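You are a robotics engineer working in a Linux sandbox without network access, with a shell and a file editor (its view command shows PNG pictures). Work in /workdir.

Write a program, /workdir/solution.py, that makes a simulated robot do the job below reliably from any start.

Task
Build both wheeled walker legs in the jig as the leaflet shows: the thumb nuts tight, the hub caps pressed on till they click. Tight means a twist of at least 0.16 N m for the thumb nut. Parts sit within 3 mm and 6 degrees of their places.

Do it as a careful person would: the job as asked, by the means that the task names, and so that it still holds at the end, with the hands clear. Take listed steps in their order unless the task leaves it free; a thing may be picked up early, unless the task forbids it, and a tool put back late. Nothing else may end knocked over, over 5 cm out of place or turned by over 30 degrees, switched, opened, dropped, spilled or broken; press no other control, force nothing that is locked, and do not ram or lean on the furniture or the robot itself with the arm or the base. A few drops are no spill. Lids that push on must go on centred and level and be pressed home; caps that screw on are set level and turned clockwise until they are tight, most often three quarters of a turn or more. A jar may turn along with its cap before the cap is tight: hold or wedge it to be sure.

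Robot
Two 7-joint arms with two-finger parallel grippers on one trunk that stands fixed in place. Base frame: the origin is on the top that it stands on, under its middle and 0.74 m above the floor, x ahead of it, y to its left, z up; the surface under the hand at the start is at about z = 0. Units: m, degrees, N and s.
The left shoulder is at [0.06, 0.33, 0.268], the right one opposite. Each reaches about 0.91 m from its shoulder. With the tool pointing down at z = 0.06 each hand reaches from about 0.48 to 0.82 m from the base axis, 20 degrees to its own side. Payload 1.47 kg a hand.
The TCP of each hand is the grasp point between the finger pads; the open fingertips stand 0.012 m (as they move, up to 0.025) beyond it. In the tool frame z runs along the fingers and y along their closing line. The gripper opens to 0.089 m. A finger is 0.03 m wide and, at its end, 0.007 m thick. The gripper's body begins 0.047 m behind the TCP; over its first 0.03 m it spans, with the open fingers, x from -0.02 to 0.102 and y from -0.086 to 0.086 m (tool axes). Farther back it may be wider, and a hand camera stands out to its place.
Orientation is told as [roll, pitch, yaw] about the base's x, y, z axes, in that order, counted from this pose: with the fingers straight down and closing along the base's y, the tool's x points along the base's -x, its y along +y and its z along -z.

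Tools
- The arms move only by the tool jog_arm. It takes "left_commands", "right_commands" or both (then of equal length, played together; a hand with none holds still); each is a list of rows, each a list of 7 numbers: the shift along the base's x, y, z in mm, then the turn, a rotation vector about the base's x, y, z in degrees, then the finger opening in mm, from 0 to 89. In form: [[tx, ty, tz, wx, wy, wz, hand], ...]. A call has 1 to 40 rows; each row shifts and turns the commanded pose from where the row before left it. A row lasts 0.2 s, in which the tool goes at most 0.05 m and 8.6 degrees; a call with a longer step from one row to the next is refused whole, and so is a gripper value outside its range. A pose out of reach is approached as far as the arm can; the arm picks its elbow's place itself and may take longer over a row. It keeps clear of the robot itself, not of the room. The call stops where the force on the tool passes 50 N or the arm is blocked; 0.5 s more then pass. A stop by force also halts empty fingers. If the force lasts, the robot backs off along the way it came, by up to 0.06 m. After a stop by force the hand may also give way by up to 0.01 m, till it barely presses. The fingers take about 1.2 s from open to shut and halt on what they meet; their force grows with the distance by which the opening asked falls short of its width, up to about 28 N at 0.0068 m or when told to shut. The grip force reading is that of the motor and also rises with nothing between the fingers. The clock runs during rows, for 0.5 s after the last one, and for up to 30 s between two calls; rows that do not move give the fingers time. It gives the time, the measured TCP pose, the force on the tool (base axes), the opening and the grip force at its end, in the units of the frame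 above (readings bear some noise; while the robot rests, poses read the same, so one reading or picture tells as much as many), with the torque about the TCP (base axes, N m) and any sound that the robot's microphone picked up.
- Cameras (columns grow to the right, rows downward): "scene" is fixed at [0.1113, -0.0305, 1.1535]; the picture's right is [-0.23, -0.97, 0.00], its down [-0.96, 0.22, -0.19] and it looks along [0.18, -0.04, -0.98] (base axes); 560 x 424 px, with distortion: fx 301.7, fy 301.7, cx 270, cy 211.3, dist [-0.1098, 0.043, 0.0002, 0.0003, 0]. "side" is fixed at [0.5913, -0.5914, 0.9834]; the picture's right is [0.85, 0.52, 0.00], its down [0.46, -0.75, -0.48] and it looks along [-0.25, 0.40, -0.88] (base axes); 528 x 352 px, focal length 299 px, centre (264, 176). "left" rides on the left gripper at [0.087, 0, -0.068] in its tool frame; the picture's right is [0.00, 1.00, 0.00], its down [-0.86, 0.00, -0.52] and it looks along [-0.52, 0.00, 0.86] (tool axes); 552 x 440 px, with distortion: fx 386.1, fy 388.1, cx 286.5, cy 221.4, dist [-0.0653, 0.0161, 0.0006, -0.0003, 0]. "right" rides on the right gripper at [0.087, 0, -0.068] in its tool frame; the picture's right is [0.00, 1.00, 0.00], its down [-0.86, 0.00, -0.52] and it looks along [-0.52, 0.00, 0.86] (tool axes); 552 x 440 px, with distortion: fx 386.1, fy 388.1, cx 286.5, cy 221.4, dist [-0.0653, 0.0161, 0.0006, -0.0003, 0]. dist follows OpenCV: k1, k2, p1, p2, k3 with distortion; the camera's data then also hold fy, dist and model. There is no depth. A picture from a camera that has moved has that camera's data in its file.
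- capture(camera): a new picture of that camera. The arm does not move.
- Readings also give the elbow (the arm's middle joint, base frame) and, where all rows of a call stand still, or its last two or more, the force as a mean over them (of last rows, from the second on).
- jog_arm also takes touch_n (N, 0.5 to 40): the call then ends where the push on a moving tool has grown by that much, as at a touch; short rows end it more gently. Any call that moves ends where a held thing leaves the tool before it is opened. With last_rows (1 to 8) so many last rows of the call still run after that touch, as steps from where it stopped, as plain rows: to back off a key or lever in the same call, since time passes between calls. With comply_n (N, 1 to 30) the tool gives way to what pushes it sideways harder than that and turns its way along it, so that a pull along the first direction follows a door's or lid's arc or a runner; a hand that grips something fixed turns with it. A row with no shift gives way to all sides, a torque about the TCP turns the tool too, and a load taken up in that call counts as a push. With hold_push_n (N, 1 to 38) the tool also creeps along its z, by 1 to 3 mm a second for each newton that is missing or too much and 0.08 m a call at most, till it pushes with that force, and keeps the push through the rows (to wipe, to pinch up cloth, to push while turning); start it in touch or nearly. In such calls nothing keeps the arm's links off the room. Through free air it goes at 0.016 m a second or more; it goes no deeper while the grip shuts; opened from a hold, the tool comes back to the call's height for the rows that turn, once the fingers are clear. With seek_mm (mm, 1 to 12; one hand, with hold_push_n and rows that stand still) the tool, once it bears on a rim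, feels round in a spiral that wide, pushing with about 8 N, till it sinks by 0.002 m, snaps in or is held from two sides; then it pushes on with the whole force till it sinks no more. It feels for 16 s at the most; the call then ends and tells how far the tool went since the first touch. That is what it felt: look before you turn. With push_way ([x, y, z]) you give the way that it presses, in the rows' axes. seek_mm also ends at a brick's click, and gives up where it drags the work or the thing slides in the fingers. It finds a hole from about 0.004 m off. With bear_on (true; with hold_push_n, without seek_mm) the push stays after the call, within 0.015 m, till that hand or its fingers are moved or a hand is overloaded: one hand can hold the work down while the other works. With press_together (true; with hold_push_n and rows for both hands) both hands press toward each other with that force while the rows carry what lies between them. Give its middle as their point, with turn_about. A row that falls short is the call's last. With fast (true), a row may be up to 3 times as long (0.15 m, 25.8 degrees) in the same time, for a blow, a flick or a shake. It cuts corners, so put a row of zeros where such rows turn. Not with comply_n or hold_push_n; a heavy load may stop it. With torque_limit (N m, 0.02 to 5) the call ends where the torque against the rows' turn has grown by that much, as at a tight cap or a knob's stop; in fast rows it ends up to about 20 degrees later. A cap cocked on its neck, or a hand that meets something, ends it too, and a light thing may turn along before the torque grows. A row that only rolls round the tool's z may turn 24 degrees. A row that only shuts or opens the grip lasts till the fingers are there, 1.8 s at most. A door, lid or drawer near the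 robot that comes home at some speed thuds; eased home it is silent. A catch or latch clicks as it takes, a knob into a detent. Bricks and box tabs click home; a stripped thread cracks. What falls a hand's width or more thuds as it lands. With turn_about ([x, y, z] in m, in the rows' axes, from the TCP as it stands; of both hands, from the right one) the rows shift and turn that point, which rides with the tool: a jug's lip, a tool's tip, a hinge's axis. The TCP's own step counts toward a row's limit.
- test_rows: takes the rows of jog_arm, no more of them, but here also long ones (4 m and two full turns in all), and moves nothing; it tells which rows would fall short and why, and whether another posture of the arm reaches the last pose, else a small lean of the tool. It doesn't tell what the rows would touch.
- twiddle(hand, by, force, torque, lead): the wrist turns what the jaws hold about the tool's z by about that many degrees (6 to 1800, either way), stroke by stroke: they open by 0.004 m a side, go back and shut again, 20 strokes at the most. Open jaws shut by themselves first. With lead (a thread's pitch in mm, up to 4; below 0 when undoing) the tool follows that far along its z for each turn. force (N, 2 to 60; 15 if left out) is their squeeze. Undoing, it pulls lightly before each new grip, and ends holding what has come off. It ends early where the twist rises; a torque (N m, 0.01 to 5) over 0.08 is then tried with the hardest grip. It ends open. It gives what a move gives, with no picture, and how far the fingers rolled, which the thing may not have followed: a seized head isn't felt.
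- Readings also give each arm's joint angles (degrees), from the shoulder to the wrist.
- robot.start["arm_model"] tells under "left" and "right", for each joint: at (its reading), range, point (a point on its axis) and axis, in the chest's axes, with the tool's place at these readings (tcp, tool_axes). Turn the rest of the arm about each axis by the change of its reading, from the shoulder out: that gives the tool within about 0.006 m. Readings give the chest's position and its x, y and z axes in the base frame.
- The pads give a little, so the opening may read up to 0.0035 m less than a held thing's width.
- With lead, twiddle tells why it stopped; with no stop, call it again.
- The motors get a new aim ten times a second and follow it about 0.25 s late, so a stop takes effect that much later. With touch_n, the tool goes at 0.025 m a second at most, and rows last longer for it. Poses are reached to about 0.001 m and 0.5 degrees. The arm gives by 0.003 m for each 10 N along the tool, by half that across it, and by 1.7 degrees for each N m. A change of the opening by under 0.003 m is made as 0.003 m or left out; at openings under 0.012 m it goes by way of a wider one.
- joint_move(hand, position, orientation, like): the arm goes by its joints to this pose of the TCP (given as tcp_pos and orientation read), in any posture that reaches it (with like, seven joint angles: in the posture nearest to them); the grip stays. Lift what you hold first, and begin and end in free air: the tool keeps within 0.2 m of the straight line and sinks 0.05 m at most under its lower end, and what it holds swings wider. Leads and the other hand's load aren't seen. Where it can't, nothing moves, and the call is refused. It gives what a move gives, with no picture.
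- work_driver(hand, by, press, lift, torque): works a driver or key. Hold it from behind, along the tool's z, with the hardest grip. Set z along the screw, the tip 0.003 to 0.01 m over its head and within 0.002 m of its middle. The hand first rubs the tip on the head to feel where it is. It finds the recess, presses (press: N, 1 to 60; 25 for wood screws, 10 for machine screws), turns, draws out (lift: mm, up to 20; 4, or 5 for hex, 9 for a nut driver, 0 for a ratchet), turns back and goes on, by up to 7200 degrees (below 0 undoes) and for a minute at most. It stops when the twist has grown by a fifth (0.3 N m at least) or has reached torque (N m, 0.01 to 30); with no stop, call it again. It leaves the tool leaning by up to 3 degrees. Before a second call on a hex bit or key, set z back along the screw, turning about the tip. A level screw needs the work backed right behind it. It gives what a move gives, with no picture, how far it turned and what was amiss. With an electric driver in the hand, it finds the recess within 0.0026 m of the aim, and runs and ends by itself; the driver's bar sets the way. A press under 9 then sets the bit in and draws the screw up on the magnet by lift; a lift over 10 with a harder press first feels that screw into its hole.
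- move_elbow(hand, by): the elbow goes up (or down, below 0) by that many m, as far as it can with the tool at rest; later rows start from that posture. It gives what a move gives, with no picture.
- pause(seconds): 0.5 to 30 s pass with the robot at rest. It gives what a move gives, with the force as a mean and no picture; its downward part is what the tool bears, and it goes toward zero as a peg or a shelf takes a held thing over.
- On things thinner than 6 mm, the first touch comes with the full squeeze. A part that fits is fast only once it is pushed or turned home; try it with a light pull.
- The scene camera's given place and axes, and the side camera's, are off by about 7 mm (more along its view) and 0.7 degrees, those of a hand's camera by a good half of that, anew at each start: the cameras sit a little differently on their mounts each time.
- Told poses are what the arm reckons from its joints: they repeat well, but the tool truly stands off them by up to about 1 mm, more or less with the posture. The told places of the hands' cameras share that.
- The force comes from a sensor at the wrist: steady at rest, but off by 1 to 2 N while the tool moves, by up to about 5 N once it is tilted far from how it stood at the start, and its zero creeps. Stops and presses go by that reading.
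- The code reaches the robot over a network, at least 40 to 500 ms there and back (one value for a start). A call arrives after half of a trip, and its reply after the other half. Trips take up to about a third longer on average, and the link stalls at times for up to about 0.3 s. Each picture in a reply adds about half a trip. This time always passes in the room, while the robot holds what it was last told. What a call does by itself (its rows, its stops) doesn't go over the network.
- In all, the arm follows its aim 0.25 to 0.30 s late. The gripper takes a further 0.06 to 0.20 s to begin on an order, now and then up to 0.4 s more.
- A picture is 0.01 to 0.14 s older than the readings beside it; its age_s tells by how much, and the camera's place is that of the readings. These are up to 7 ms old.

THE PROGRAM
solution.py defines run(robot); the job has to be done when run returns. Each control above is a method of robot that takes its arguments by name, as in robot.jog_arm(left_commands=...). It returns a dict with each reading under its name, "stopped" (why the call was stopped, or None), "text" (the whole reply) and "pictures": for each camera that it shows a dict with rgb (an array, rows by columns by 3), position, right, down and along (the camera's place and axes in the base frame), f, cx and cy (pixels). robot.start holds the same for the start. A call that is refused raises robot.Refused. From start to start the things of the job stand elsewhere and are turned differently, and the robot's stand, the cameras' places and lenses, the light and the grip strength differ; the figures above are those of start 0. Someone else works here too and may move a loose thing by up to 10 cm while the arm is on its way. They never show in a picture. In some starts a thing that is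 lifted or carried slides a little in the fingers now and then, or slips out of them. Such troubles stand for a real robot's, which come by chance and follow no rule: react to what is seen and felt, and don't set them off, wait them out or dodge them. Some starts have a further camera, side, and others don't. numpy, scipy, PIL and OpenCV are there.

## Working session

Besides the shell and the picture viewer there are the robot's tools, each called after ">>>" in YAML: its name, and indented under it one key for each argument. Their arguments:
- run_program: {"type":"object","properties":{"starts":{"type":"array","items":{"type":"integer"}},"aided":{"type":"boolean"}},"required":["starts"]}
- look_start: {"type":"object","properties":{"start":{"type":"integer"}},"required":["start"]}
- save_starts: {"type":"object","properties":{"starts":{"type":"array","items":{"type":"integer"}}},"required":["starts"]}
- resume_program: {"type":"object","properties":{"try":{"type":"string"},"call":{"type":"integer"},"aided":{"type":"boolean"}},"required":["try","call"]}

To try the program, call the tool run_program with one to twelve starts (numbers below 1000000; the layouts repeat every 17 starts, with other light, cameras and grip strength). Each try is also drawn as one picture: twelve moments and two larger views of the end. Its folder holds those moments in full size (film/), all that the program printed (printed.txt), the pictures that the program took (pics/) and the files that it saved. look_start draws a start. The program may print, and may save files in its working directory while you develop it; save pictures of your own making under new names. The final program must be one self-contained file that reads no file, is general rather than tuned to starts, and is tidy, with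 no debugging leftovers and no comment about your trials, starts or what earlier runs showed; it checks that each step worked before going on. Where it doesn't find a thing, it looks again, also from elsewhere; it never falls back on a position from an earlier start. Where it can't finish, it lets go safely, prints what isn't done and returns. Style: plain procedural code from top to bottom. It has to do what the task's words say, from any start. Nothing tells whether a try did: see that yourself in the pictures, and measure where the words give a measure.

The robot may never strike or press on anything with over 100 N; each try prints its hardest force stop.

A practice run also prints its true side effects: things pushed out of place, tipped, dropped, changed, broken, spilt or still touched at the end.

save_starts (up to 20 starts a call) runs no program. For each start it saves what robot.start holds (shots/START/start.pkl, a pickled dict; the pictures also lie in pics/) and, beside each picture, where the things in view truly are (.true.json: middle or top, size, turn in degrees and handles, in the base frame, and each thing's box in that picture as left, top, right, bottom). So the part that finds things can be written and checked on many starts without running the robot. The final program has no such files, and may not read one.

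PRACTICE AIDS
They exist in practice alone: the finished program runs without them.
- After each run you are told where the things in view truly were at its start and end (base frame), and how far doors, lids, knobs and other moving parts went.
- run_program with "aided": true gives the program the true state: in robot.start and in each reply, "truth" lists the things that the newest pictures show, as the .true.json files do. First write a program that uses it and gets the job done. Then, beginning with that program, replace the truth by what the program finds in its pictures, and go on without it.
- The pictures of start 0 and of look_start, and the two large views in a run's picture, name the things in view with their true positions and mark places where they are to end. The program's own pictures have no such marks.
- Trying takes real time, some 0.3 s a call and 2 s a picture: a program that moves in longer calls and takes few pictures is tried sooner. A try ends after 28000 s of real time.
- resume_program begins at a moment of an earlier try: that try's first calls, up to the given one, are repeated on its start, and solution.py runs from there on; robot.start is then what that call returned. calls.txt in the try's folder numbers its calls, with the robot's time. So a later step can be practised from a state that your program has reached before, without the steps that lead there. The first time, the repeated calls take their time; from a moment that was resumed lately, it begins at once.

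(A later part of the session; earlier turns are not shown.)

```bash
cd /workdir; cat src/a_head.py src/b_arm.py
```

```text
"""Builds two wheeled walker legs in their jig.

The order is the leaflet's, two of each: leg, spacer, bearing, wheel, bearing,
thumb nut, hub cap. Lengths are in metres and angles in degrees unless noted.
"""
from types import SimpleNamespace

import cv2
import numpy as np
from scipy.sparse.csgraph import dijkstra
from scipy.spatial.transform import Rotation

HANDS = ("left", "right")
OTHER = {"left": "right", "right": "left"}
SIDE = {"left": 1.0, "right": -1.0}
UP = np.array([0.0, 0.0, 1.0])
DOWN = np.diag([-1.0, 1.0, -1.0])
STILL = np.zeros(3)
HOVER = 0.185

# The jig and a leg, each about its middle, with x pointing away from the axle.
PLATE = np.array([0.1504, 0.1095, 0.012])
POCKET_Y = 0.072
AXLE_X, AXLE_TOP = -0.115, 0.090
HOLES_X = np.arange(5) * 0.025 - 0.015
PEG_PITCH, PEG_SEAT = 0.058, 0.020

# The table's edges, from the middle of the jig, which is screwed to it; walls stand at all but the near one.
TABLE_NEAR, TABLE_FAR, TABLE_SIDE = -0.44, 0.40, 0.632

# How many there are, radius, height, width at the grip, and how far over its foot the fingertips take it.
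PARTS = {
    "leg": SimpleNamespace(count=2, radius=0.016, height=0.028, width=0.0254, hold=0.005),
    "spacer": SimpleNamespace(count=2, radius=0.008, height=0.012, width=0.016, hold=0.003),
    "bearing": SimpleNamespace(count=4, radius=0.011, height=0.007, width=0.022, hold=0.0012),
    "wheel": SimpleNamespace(count=2, radius=0.0625, height=0.036, width=0.046, hold=0.023),
    "nut": SimpleNamespace(count=2, radius=0.013, height=0.0126, width=0.026, hold=0.0035),
    "cap": SimpleNamespace(count=2, radius=0.023, height=0.026, width=0.046, hold=0.008),
    "board": SimpleNamespace(count=2, radius=0.0275, height=0.012),
}

# The leaflet's steps, each with the height at which the part's foot ends.
STEPS = [("leg", 0.012), ("spacer", 0.040), ("bearing", 0.052), ("wheel", 0.053),
         ("bearing", 0.083), ("nut", 0.091), ("cap", 0.083)]

# What is known of the robot and the room; filled in by run().
world = SimpleNamespace()


class Thing(SimpleNamespace):
    """A record that equals only itself."""
    __eq__, __ne__, __hash__ = object.__eq__, object.__ne__, object.__hash__


class Stuck(Exception):
    """The job cannot go on."""


class Dropped(Exception):
    """The held part has left the fingers."""


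def spin(degrees):
    """The matrix of a turn about the vertical."""
    c, s = np.cos(np.radians(degrees)), np.sin(np.radians(degrees))
    return np.array([[c, -s, 0], [s, c, 0], [0, 0, 1]])


def turn(vector):
    """The matrix of a rotation vector in radians."""
    return Rotation.from_rotvec(vector).as_matrix()


def wrap(degrees):
    return (degrees + 180.0) % 360.0 - 180.0


def apart(a, b):
    """The distance between two points as seen from above."""
    return float(np.hypot(a[0] - b[0], a[1] - b[1]))


def at_height(p, z):
    return np.array([p[0], p[1], z])


def new_thing(kind, p, yaw=0.0):
    """A thing on the table: p is the middle of its foot."""
    return Thing(kind=kind, p=np.array(p, float), yaw=float(yaw), built=False)


def on_thing(thing, points):
    """Points given in a thing's own axes, in the base frame."""
    return np.asarray(points, float) @ spin(thing.yaw).T + thing.p


def seen_from(thing, points):
    """Points given in the base frame, in a thing's own axes."""
    return (np.asarray(points, float) - thing.p) @ spin(thing.yaw)


# ---------------------------------------------------------------- the arms' shape

SHOULDER = {hand: np.array([0.06, 0.33 * SIDE[hand], 0.268]) for hand in HANDS}
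SIGNS = {"left": np.array([-1.0, 1, -1, 1, -1, 1, -1]), "right": np.ones(7)}
LINK_STEP = np.array([[0, 0, 0], [0, 0, 0], [0, 0, 0.293], [0.0525, 0, 0],
                      [-0.0775, 0, 0.3425], [0, 0, 0], [-0.076, 0, 0.097]])
LOW = np.array([-175.0, -116, -175, -3, -175, -95, -175])
HIGH = np.array([175.0, 118, 175, 181, 175, 178, 175])

# Link, two ends and radius, for the right arm; the left one is its mirror image.
CAPSULES = [
    (0, (0, 0, -0.24), (0, 0, -0.06), 0.064), (0, (0, -0.012, 0), (0, 0, 0), 0.060),
    (1, (0, 0.078, 0), (0, 0.072, 0.13), 0.054), (1, (0, 0, 0.13), (0, 0, 0.23), 0.056),
    (2, (0, 0, -0.06), (0.0525, 0.025, 0), 0.054),
    (3, (0, 0.025, 0), (0, -0.074, 0), 0.052), (3, (0, -0.074, 0), (-0.0775, -0.068, 0.085), 0.050),
    (3, (-0.0775, 0, 0.085), (-0.0775, 0, 0.18), 0.050),
    (4, (0, -0.02, -0.14), (0, -0.062, -0.07), 0.034), (4, (0, -0.062, -0.07), (0, -0.06, 0), 0.034),
    (5, (0, -0.05, 0), (0, 0.018, 0), 0.046), (5, (0, 0.01, 0), (-0.076, 0, -0.015), 0.046),
    (5, (-0.076, 0, -0.015), (-0.076, 0, 0.11), 0.044),
]
# The mast of the overhead camera, between the arms.
MAST = [((0, 0, 0.02), (0, 0, 0.05), 0.050), ((0.01, 0, 0.097), (-0.085, 0, 0.097), 0.034),
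        ((0.03, -0.014, 0.098), (0.064, -0.014, 0.098), 0.011), ((0.03, 0.014, 0.098), (0.064, 0.014, 0.098), 0.011),
        ((0, 0, 0.10), (-0.17, 0, 0.76), 0.028), ((-0.12, -0.04, 0.81), (-0.12, 0.04, 0.81), 0.065)]


def chain(a, b, radius):
    """Balls (x, y, z, radius) that fill a capsule."""
    a, b = np.array(a, float), np.array(b, float)
    count = 2 + int(np.linalg.norm(b - a) / (0.8 * radius))
    return [(*(a + (b - a) * t), radius) for t in np.linspace(0, 1, count)]


LINK_BALLS = np.array([(link, *ball) for link, *capsule in CAPSULES for ball in chain(*capsule)])
MAST_BALLS = np.array([ball for capsule in MAST for ball in chain(*capsule)])


def tip_depth(opening):
    """How far the fingertips stand beyond the TCP."""
    return float(np.interp(opening, [0, 0.008, 0.018, 0.036, 0.046, 0.060, 0.075, 0.089],
                           [0.0242, 0.0249, 0.0253, 0.0245, 0.0233, 0.0210, 0.0173, 0.0121]))


def gripper_balls(opening):
    """The fingers, the gripper's body and its camera as balls in the tool frame."""
    tip, half = tip_depth(opening), opening / 2
    balls = [(0.093, 0, -0.085, 0.026), (0.095, 0, -0.105, 0.024), (0.055, 0, -0.11, 0.020),
             (-0.045, 0, -0.11, 0.034)]
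    for s in (-1, 1):
        balls += [(x, s * (half + 0.0035), tip - back, 0.0045)
                  for x in (-0.011, 0, 0.011) for back in (0.0045, 0.013)]
        balls += [(x, s * (half + 0.006), tip - back, 0.009) for x in (-0.007, 0.007) for back in (0.026, 0.040)]
        balls += [(0, s * (half + 0.016), tip - 0.056, 0.018), (0, s * (0.040 + 0.3 * opening), -0.062, 0.021),
                  (0, s * 0.02, -0.071, 0.024), (0, s * 0.045, -0.09, 0.025), (0, s * 0.02, -0.11, 0.040)]
    return np.array(balls)


def link_frames(hand, joints):
    """Origins and axes of the seven links and the tool, for each row of joint angles."""
    q = np.radians(np.atleast_2d(joints)) * SIGNS[hand]
    p, R = np.tile(SHOULDER[hand], (len(q), 1)), np.tile(np.eye(3), (len(q), 1, 1))
    origins, axes = np.empty((len(q), 8, 3)), np.empty((len(q), 8, 3, 3))
    for i in range(7):
        p = p + R @ LINK_STEP[i]
        c, s = np.cos(q[:, i, None]), np.sin(q[:, i, None])
        x, y, z = R[:, :, 0], R[:, :, 1], R[:, :, 2]
        R = np.stack([c * x - s * z, y, s * x + c * z] if i % 2 else [c * x + s * y, c * y - s * x, z], 2)
        origins[:, i], axes[:, i] = p, R
    origins[:, 7], axes[:, 7] = p + 0.1498 * R[:, :, 2], R * [-1, -1, 1]
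    return origins, axes


def jacobian(hand, origins, axes):
    pivots = np.stack([axes[:, i, :, 1 if i % 2 else 2] for i in range(7)], 1) * SIGNS[hand][:, None]
    return np.concatenate([np.cross(pivots, origins[:, 7:] - origins[:, :7]), 0.25 * pivots], 2).transpose(0, 2, 1)


def solve_joints(hand, p, R, seeds, rounds=25):
    """Joint angles for tool poses, each near its seed, and which of them were found."""
    q = np.array(np.atleast_2d(seeds), float)
    for k in range(rounds + 1):
        origins, axes = link_frames(hand, q)
        twist = Rotation.from_matrix(R @ axes[:, 7].transpose(0, 2, 1)).as_rotvec()
        error = np.hstack([p - origins[:, 7], 0.25 * twist])
        size = np.linalg.norm(error, axis=1)
        if k == rounds or size.max() < 1e-5:
            break
        J = jacobian(hand, origins, axes)
        damping = (1e-6 + 0.05 * size[:, None, None] ** 2) * np.eye(6)
        step = J.transpose(0, 2, 1) @ np.linalg.solve(J @ J.transpose(0, 2, 1) + damping, error[:, :, None])
        q += np.degrees(step[:, :, 0])
        q[:, ::2] = wrap(q[:, ::2])
        q[:, 1::2] = np.clip(q[:, 1::2], LOW[1::2], HIGH[1::2])
    return q, (size < 3e-4) & (q >= LOW).all(1) & (q <= HIGH).all(1)


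def part_balls(kind):
    """A part as balls in its own axes."""
    if kind == "leg":
        return np.array(chain((-0.12, 0, 0.014), (0.12, 0, 0.014), 0.018)
                        + chain((AXLE_X, 0, 0.04), (AXLE_X, 0, 0.085), 0.008))
    if kind == "wheel":
        return np.array([(*p, 0.016) for p in circle(0.0465, 0.016, 16)] + [(0, 0, 0.02, 0.02)])
    return np.array([(0, 0, PARTS[kind].height / 2, PARTS[kind].radius)])


def laden(hand):
    return world.grip is not None and world.grip.hand == hand


def arm_balls(hand, joints, with_load=True):
    """Centres, radii and link numbers of the balls that cover an arm and what it holds."""
    origins, axes = link_frames(hand, joints)
    tool = gripper_balls(world.opening[hand])
    if with_load and laden(hand):
        load = part_balls(world.grip.thing.kind)
        tool = np.vstack([tool, np.c_[load[:, :3] @ world.grip.axes.T + world.grip.at, load[:, 3]]])
    link = np.r_[LINK_BALLS[:, 0], np.full(len(tool), 7)].astype(int)
    local = np.vstack([LINK_BALLS[:, 1:4] * [1, SIGNS[hand][0], 1], tool[:, :3]])
    centres = origins[:, link] + np.einsum("nbij,bj->nbi", axes[:, link], local)
    return centres, np.r_[LINK_BALLS[:, 4], tool[:, 3]], link


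# ---------------------------------------------------------------- keeping clear

def ball_gap(centres, radii, others, other_radii):
    """For each set of balls, the least gap to the other balls."""
    a, b = centres.astype(np.float32), others.astype(np.float32)
    square = (a * a).sum(-1)[..., :, None] + (b * b).sum(-1)[..., None, :] - 2 * a @ np.swapaxes(b, -1, -2)
    return ((np.sqrt(np.maximum(square, 0)) - other_radii.astype(np.float32)).min(-1) - radii).min(-1)


def room_gap(centres, radii):
    """For each set of balls, the least gap to the walls, the leaflet and the mast."""
    from_jig = centres - world.jig.p
    gap = np.minimum(TABLE_SIDE - np.abs(from_jig[..., 1]), TABLE_FAR - from_jig[..., 0])
    x, y, z = np.moveaxis(seen_from(world.leaflet, centres), -1, 0)
    over, beside = np.maximum(0.5 * z - 0.866 * x, z - 0.27), np.abs(y) - world.leaflet.half_width
    leaflet = np.hypot(np.maximum(over, 0), np.maximum(beside, 0)) + np.minimum(np.maximum(over, beside), 0)
    gap = (np.minimum(gap, leaflet) - radii).min(-1)
    return np.minimum(gap, ball_gap(centres, radii, MAST_BALLS[:, :3], MAST_BALLS[:, 3]))


def footprints(things):
    """Rows of x, y, yaw, half length, half width, corner radius and top for what stands on the table."""
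    jig = world.jig
    rows = [(*jig.p[:2], jig.yaw, *PLATE[:2], 0, PLATE[2])]
    rows += [(*on_thing(jig, (x, y, 0))[:2], jig.yaw, 0.024, 0.028, 0, 0.026)
             for x in (-0.123, 0.123) for y in (-POCKET_Y, POCKET_Y)]
    for thing in things:
        x, y, z = thing.p
        if thing.kind == "board":
            rows.append((x, y, thing.yaw, 0.085, 0.0275, 0, 0.012))
            rows += [(*on_thing(thing, (k * PEG_PITCH, 0, 0))[:2], 0, 0, 0, 0.004, 0.026) for k in (-1, 0, 1)]
        elif thing.kind == "leg":
            rows.append((x, y, thing.yaw, 0.135, 0.016, 0, z + 0.028))
            rows.append((*on_thing(thing, (AXLE_X, 0, 0))[:2], 0, 0, 0, 0.004, z + AXLE_TOP))
        else:
            rows.append((x, y, 0, 0, 0, PARTS[thing.kind].radius, z + PARTS[thing.kind].height))
    return np.array(rows)


def table_gap(centres, radii, prints):
    """For each set of balls, the least gap to the footprints."""
    dx, dy = centres[..., 0, None] - prints[:, 0], centres[..., 1, None] - prints[:, 1]
    c, s = np.cos(np.radians(prints[:, 2])), np.sin(np.radians(prints[:, 2]))
    u, v = np.abs(c * dx + s * dy) - prints[:, 3], np.abs(c * dy - s * dx) - prints[:, 4]
    aside = np.hypot(np.maximum(u, 0), np.maximum(v, 0)) + np.minimum(np.maximum(u, v), 0) - prints[:, 5]
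    over = centres[..., 2, None] - prints[:, 6]
    gap = np.hypot(np.maximum(aside, 0), np.maximum(over, 0)) + np.minimum(np.maximum(aside, over), 0)
    return (gap.min(-1) - radii).min(-1)


def arm_gap(hand, joints, others=(), aloft=False):
    """For each posture, the least gap to the room, to itself and to the other arm in the given postures.

    With aloft its load counts too, and the whole hand has to stay above all that stands on the table.
    """
    centres, radii, link = arm_balls(hand, joints, with_load=aloft)
    moving = np.arange(len(link)) > np.flatnonzero(link == 0)[-3]
    gap = room_gap(centres[:, moving], radii[moving])
    for near, far in ((link <= 1, link >= 4), (link == 2, link >= 5), ((link == 3) | (link == 4), link == 7)):
        own = ball_gap(centres[:, near], radii[near], centres[:, far], radii[far])
        gap = np.minimum(gap, 2 * own + 0.012)
    high = (link >= 2) & ((link < 5) | aloft)
    gap = np.minimum(gap, (centres[:, high, 2] - radii[high]).min(1) - 0.108)
    theirs, their_radii, their_link = arm_balls(OTHER[hand], others if len(others) else np.zeros(7))
    fixed = (their_link == 0) | (len(others) > 0)
    for posture in theirs:
        gap = np.minimum(gap, ball_gap(centres, radii, posture[fixed], their_radii[fixed]))
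    return gap


# ---------------------------------------------------------------- readings and straight moves

def tool_axes(yaw, tilt=0.0):
    """Tool axes with the fingers down, tilted about their closing line and then turned."""
    return Rotation.from_euler("yz", [tilt, yaw], degrees=True).as_matrix() @ DOWN


def tcp(hand):
    return np.array(world.now[hand + "_tcp_pos"], float)


def axes_of(hand):
    return Rotation.from_euler("xyz", world.now[hand + "_orientation"], degrees=True).as_matrix() @ DOWN


def joints_of(hand):
    return np.array(world.now[hand + "_joint angles"], float)


def width_of(hand):
    return float(world.now[hand + "_gripper_width"])


def force_on(hand):
    return np.array(world.now[hand + "_wrist_force"], float)


def holds(hand, kind):
    return -0.004 < width_of(hand) - PARTS[kind].width < 0.003


def call(name, **arguments):
    """Makes a call of the robot, keeps its readings and sees that what is held is still there."""
    world.now = getattr(world.robot, name)(**arguments)
    world.heard += str(world.now.get("heard") or "")
    grip = world.grip
    if grip and ("left the tool" in str(world.now["stopped"]) or not holds(grip.hand, grip.thing.kind)):
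        raise Dropped
    return world.now


def jog(hand, rows, **options):
    """Plays rows of (shift, turn) or (shift, turn, opening); tells why it stopped, if it did."""
    commands = []
    for shift, twist, *opening in rows:
        if opening:
            world.opening[hand] = opening[0]
        commands.append([float(v) for v in (*shift * 1000, *twist, world.opening[hand] * 1000)])
    return call("jog_arm", **{hand + "_commands": commands}, **options)["stopped"]


def rolls(degrees):
    """Rows that turn the tool clockwise about the vertical."""
    count = 1 + int(abs(degrees) / 23)
    return [(STILL, -UP * degrees / count) for _ in range(count)]


def twist_to(hand, R):
    return Rotation.from_matrix(R @ axes_of(hand).T).as_rotvec(degrees=True)


def move_by(hand, shift, twist, step, **options):
    count = int(np.clip(np.ceil(max(np.linalg.norm(shift) / step, np.linalg.norm(twist) / 6)), 1, 40))
    return jog(hand, [(shift / count, twist / count)] * count, **options)


def glide(hand, p, R=None, step=0.025, **options):
    """Moves the tool along a straight line."""
    return move_by(hand, p - tcp(hand), STILL if R is None else twist_to(hand, R), step, **options)


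def lower(hand, z, step, force):
    """Lowers the tool until it meets something; tells whether it got down to z."""
    return not glide(hand, at_height(tcp(hand), z), step=step, touch_n=force)


def set_fingers(hand, opening):
    world.opening[hand] = float(np.clip(opening, 0, 0.089))
    if abs(width_of(hand) - world.opening[hand]) > 0.0015:
        jog(hand, [(STILL, STILL)])


def rise(hand, z=HOVER):
    if tcp(hand)[2] < z - 0.001:
        glide(hand, at_height(tcp(hand), z))


# ---------------------------------------------------------------- choosing postures and ways

def slack_of(joints, wrist_room=16):
    """For each posture, how far it is from the joints' limits; the last joint needs more room."""
    return (np.minimum(joints - LOW, HIGH - joints) - np.eye(7)[6] * wrist_room).min(1)


def choose_posture(hand, poses, top=None, rolling=0, backing=0.0):
    """The best of the tool poses (position, axes, penalty), and the joint angles to reach it with.

    With top, the arm is to come straight down on the pose from that height, and the angles are those up there.
    The tool is to have room to roll by so many degrees either way, and to back away from its camera by so much.
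    Poses that the present step has already visited count as worse, so that a second try differs from the first.
    """
    places, turns, penalties = (np.array(column) for column in zip(*poses))
    for p, R in world.visited[hand]:
        alike = (np.linalg.norm(places - p, axis=1) < 0.015) & (np.einsum("nij,ij->n", turns, R) > 2.7)
        penalties = penalties + 3 * alike
    now, rng = joints_of(hand), world.rng
    pick = rng.integers(len(poses), size=420)
    seeds = rng.uniform(LOW, HIGH, (len(pick), 7))
    seeds[:300] = now + rng.normal(size=(300, 7)) * [35, 20, 35, 20, 35, 20, 100]
    seeds[150:300, 4] += 180 * rng.integers(2, size=150)
    best = None
    for spread in (14.0, 6.0, 0.0):
        q, found = solve_joints(hand, places[pick], turns[pick], seeds)
        q, pick = q[found], pick[found]
        if not len(q):
            break
        passed, smooth = [q], np.ones(len(q), bool)
        lift = UP * np.maximum((top or 0) - places[pick, 2:], 0)
        back = -backing * turns[pick, :, 0]
        for shift in [0.3 * lift] + [0.68 * lift + back] * (backing > 0) + [0.65 * lift, lift] if top else ():
            q, found = solve_joints(hand, places[pick] + shift, turns[pick], q, 6)
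            smooth &= found & (np.abs(q - passed[-1]).max(1) < 35)
            passed.append(q)
        rolled = [passed[0] + np.eye(7)[6] * angle for angle in (-30, 30) if rolling]
        gap = np.min([arm_gap(hand, posture) for posture in passed + rolled], 0)
        slack = np.min([slack_of(posture, 16 + min(rolling, 90)) for posture in passed], 0)
        ease = np.min([np.linalg.svd(jacobian(hand, *link_frames(hand, posture)), compute_uv=False)[:, -1]
                       for posture in passed], 0)
        cost = (penalties[pick] + (np.abs(q - now) * [1, 1, 1, 0.5, 0.7, 0.5, 0.2]).sum(1) / 150
                + 8 * np.clip(1 - gap / 0.055, 0, None) ** 2 + 3 * np.clip(1 - slack / 20, 0, None) ** 2
                + 4 * np.clip(1 - ease / 0.09, 0, None) ** 2 + 3 * (q[:, 5] < 0) + (q[:, 2] / 80) ** 2)
        fits = smooth & (gap > 0.012) & (slack > 4) & (ease > 0.02) & (arm_gap(hand, q, aloft=True) > 0.006)
        for barred in world.barred[hand]:
            fits &= np.abs(q - barred)[:, :5].max(1) > 30
        order = np.argsort(cost + 50 * ~fits)[:12]
        if fits[order[0]] and (best is None or cost[order[0]] < best.cost):
            k = order[0]
            best = SimpleNamespace(hand=hand, cost=cost[k], joints=q[k], p=places[pick[k]], R=turns[pick[k]],
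                                   backing=backing)
        parents = rng.choice(order, 110)
        seeds = q[parents] + rng.normal(size=(110, 7)) * spread
        pick = np.where(rng.random(110) < 0.3, rng.integers(len(poses), size=110), pick[parents])
    return best


def between(a, b):
    return np.linspace(a, b, 2 + int(np.abs(b - a).max() / 3))


def find_way(hand, goal, others):
    """Postures that lead from the present one to the goal, with straight joint moves between them."""
    start = joints_of(hand)
    ends = arm_gap(hand, [start, goal], others, aloft=True)
    lean = 110 if not laden(hand) else 40 if start[5] * goal[5] > 0 and abs(start[4] - goal[4]) < 150 else 90
    upright = min(np.cos(np.radians(lean)), -link_frames(hand, [start, goal])[1][:, 7, 2, 2].max() - 0.05)

    def free(q, margin):
        from_ends = np.stack([np.abs(q - end).max(1) for end in (start, goal)], 1)
        needed = np.minimum(margin, (ends - 0.003 + from_ends * 0.0004).min(1))
        return (arm_gap(hand, q, others, aloft=True) > needed) & (-link_frames(hand, q)[1][:, 7, 2, 2] > upright)

    if free(between(start, goal), 0.028).all():
        return [start, goal]
    for margin, spread in ((0.028, 25), (0.022, 45), (0.014, 70)):
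        nodes = start + world.rng.random((700, 1)) * (goal - start)
        nodes += world.rng.normal(size=(700, 7)) * spread * world.rng.uniform(0.3, 1.2, (700, 1))
        origins, axes = link_frames(hand, nodes[:350])
        yaws = np.degrees(np.arctan2(-axes[:, 7, 1, 0], -axes[:, 7, 0, 0]))
        places = np.maximum(origins[:, 7], [-1, -1, HOVER + 0.02])
        nodes[:350] = solve_joints(hand, places, np.array([tool_axes(yaw) for yaw in yaws]), nodes[:350], 10)[0]
        nodes = nodes[((nodes > LOW + 5) & (nodes < HIGH - 5)).all(1)]
        nodes = np.vstack([start, goal, nodes[free(nodes, margin + 0.006)][:160]])
        lengths = np.linalg.norm((nodes[:, None] - nodes) * [1, 1, 1, 0.8, 0.6, 0.6, 0.3], axis=2) + 15
        checked = set()
        for _ in range(250):
            before = dijkstra(lengths, indices=0, return_predecessors=True)[1]
            if before[1] < 0:
                break
            way = [1]
            while way[0] != 0:
                way.insert(0, before[way[0]])
            for a, b in zip(way, way[1:]):
                if (a, b) not in checked and not free(between(nodes[a], nodes[b]), margin).all():
                    lengths[a, b] = lengths[b, a] = 0
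                    break
                checked.add((a, b))
            else:
                return list(nodes[way])
    return None


def swing(hand, a, b):
    """Takes the arm by its joints from one posture to another, in halves where the robot refuses the whole."""
    origins, axes = link_frames(hand, b)
    angles = Rotation.from_matrix(axes[0, 7] @ DOWN).as_euler("xyz", degrees=True)
    try:
        reply = call("joint_move", hand=hand, position=origins[0, 7].tolist(), orientation=angles.tolist(),
                     like=b.tolist())
    except world.robot.Refused:
        log("REFUSED", hand, np.round(a), np.round(b))
        return np.abs(b - a).max() > 12 and swing(hand, a, (a + b) / 2) and swing(hand, (a + b) / 2, b)
    log("OFF", hand, np.round(b), joints_of(hand), reply["stopped"], when=reply["stopped"] or np.abs(joints_of(hand) - b).max() > 15)
    return not reply["stopped"] and np.abs(joints_of(hand) - b).max() < 25


def follow(hand, way):
    """Takes the arm along a way, in pieces over which the tool goes nearly straight."""
    for a, b in zip(way, way[1:]):
        path = link_frames(hand, np.linspace(a, b, 21))[0][:, 7]
        bow = np.linalg.norm(path - np.linspace(path[0], path[-1], 21), axis=1).max()
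        sag = min(path[0, 2], path[-1, 2]) - path[:, 2].min()
        stops = np.linspace(a, b, 2 + int(max(bow / 0.13, sag / 0.03)))
        if not all(swing(hand, *piece) for piece in zip(stops, stops[1:])):
            return False
    return True


def make_room(hand, busy):
    """Parks an arm where it is clear of the other arm's postures."""
    rng, now = world.rng, joints_of(hand)
    rise(hand)
    places = rng.uniform([0.15, 0.12, 0.22], [0.62, 0.62, 0.45], (500, 3)) * [1, SIDE[hand], 1]
    turns = np.array([tool_axes(yaw) for yaw in rng.uniform(-180, 180, 500)])
    q, found = solve_joints(hand, places, turns, now + rng.normal(size=(500, 7)) * [40, 20, 40, 20, 30, 20, 20])
    q = q[found & ((q > LOW + 12) & (q < HIGH - 12)).all(1)]
    q = q[arm_gap(hand, q, aloft=True) > 0.03]
    centres, radii, link = arm_balls(hand, q)
    theirs, their_radii, _ = arm_balls(OTHER[hand], busy)
    moving = link > 0
    away = np.min([ball_gap(centres[:, moving], radii[moving], posture, their_radii) for posture in theirs], 0)
    cost = (np.abs(q - now)[:, :6].sum(1) / 200 + 8 * np.clip(1 - away / 0.16, 0, None) ** 2
            + 3 * np.clip(1 - arm_gap(hand, q) / 0.06, 0, None))
    for goal in q[np.argsort(cost)[:4]]:
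        way = find_way(hand, goal, [joints_of(OTHER[hand])])
        if way and follow(hand, way):
            return True
    return False


def travel(plan, rolling=0):
    """Brings the arm into a planned posture, with the other arm out of its way and of a roll by so many degrees."""
    hand, other = plan.hand, OTHER[plan.hand]
    world.visited[hand].append((plan.p, plan.R))
    rise(hand)
    for _ in range(3):
        way = find_way(hand, plan.joints, ())
        if way is None:
            break
        below = solve_joints(hand, plan.p, plan.R, plan.joints)[0]
        rolled = [below + np.eye(7)[6] * angle for angle in range(-rolling, rolling, 30)]
        busy = np.vstack([between(a, b)[::4] for a, b in zip(way, way[1:])] + rolled + [plan.joints, below])
        centres, radii, _ = arm_balls(hand, busy)
        theirs, their_radii, link = arm_balls(other, joints_of(other))
        if ball_gap(centres, radii, theirs[0, link > 0], their_radii[link > 0]).min() < 0.07:
            make_room(other, busy)
        way = find_way(hand, plan.joints, [joints_of(other)])
        if way and arm_gap(hand, busy[-2:], [joints_of(other)]).min() > 0.008 and follow(hand, way):
            return True
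    world.barred[hand].append(plan.joints)
    return False
```

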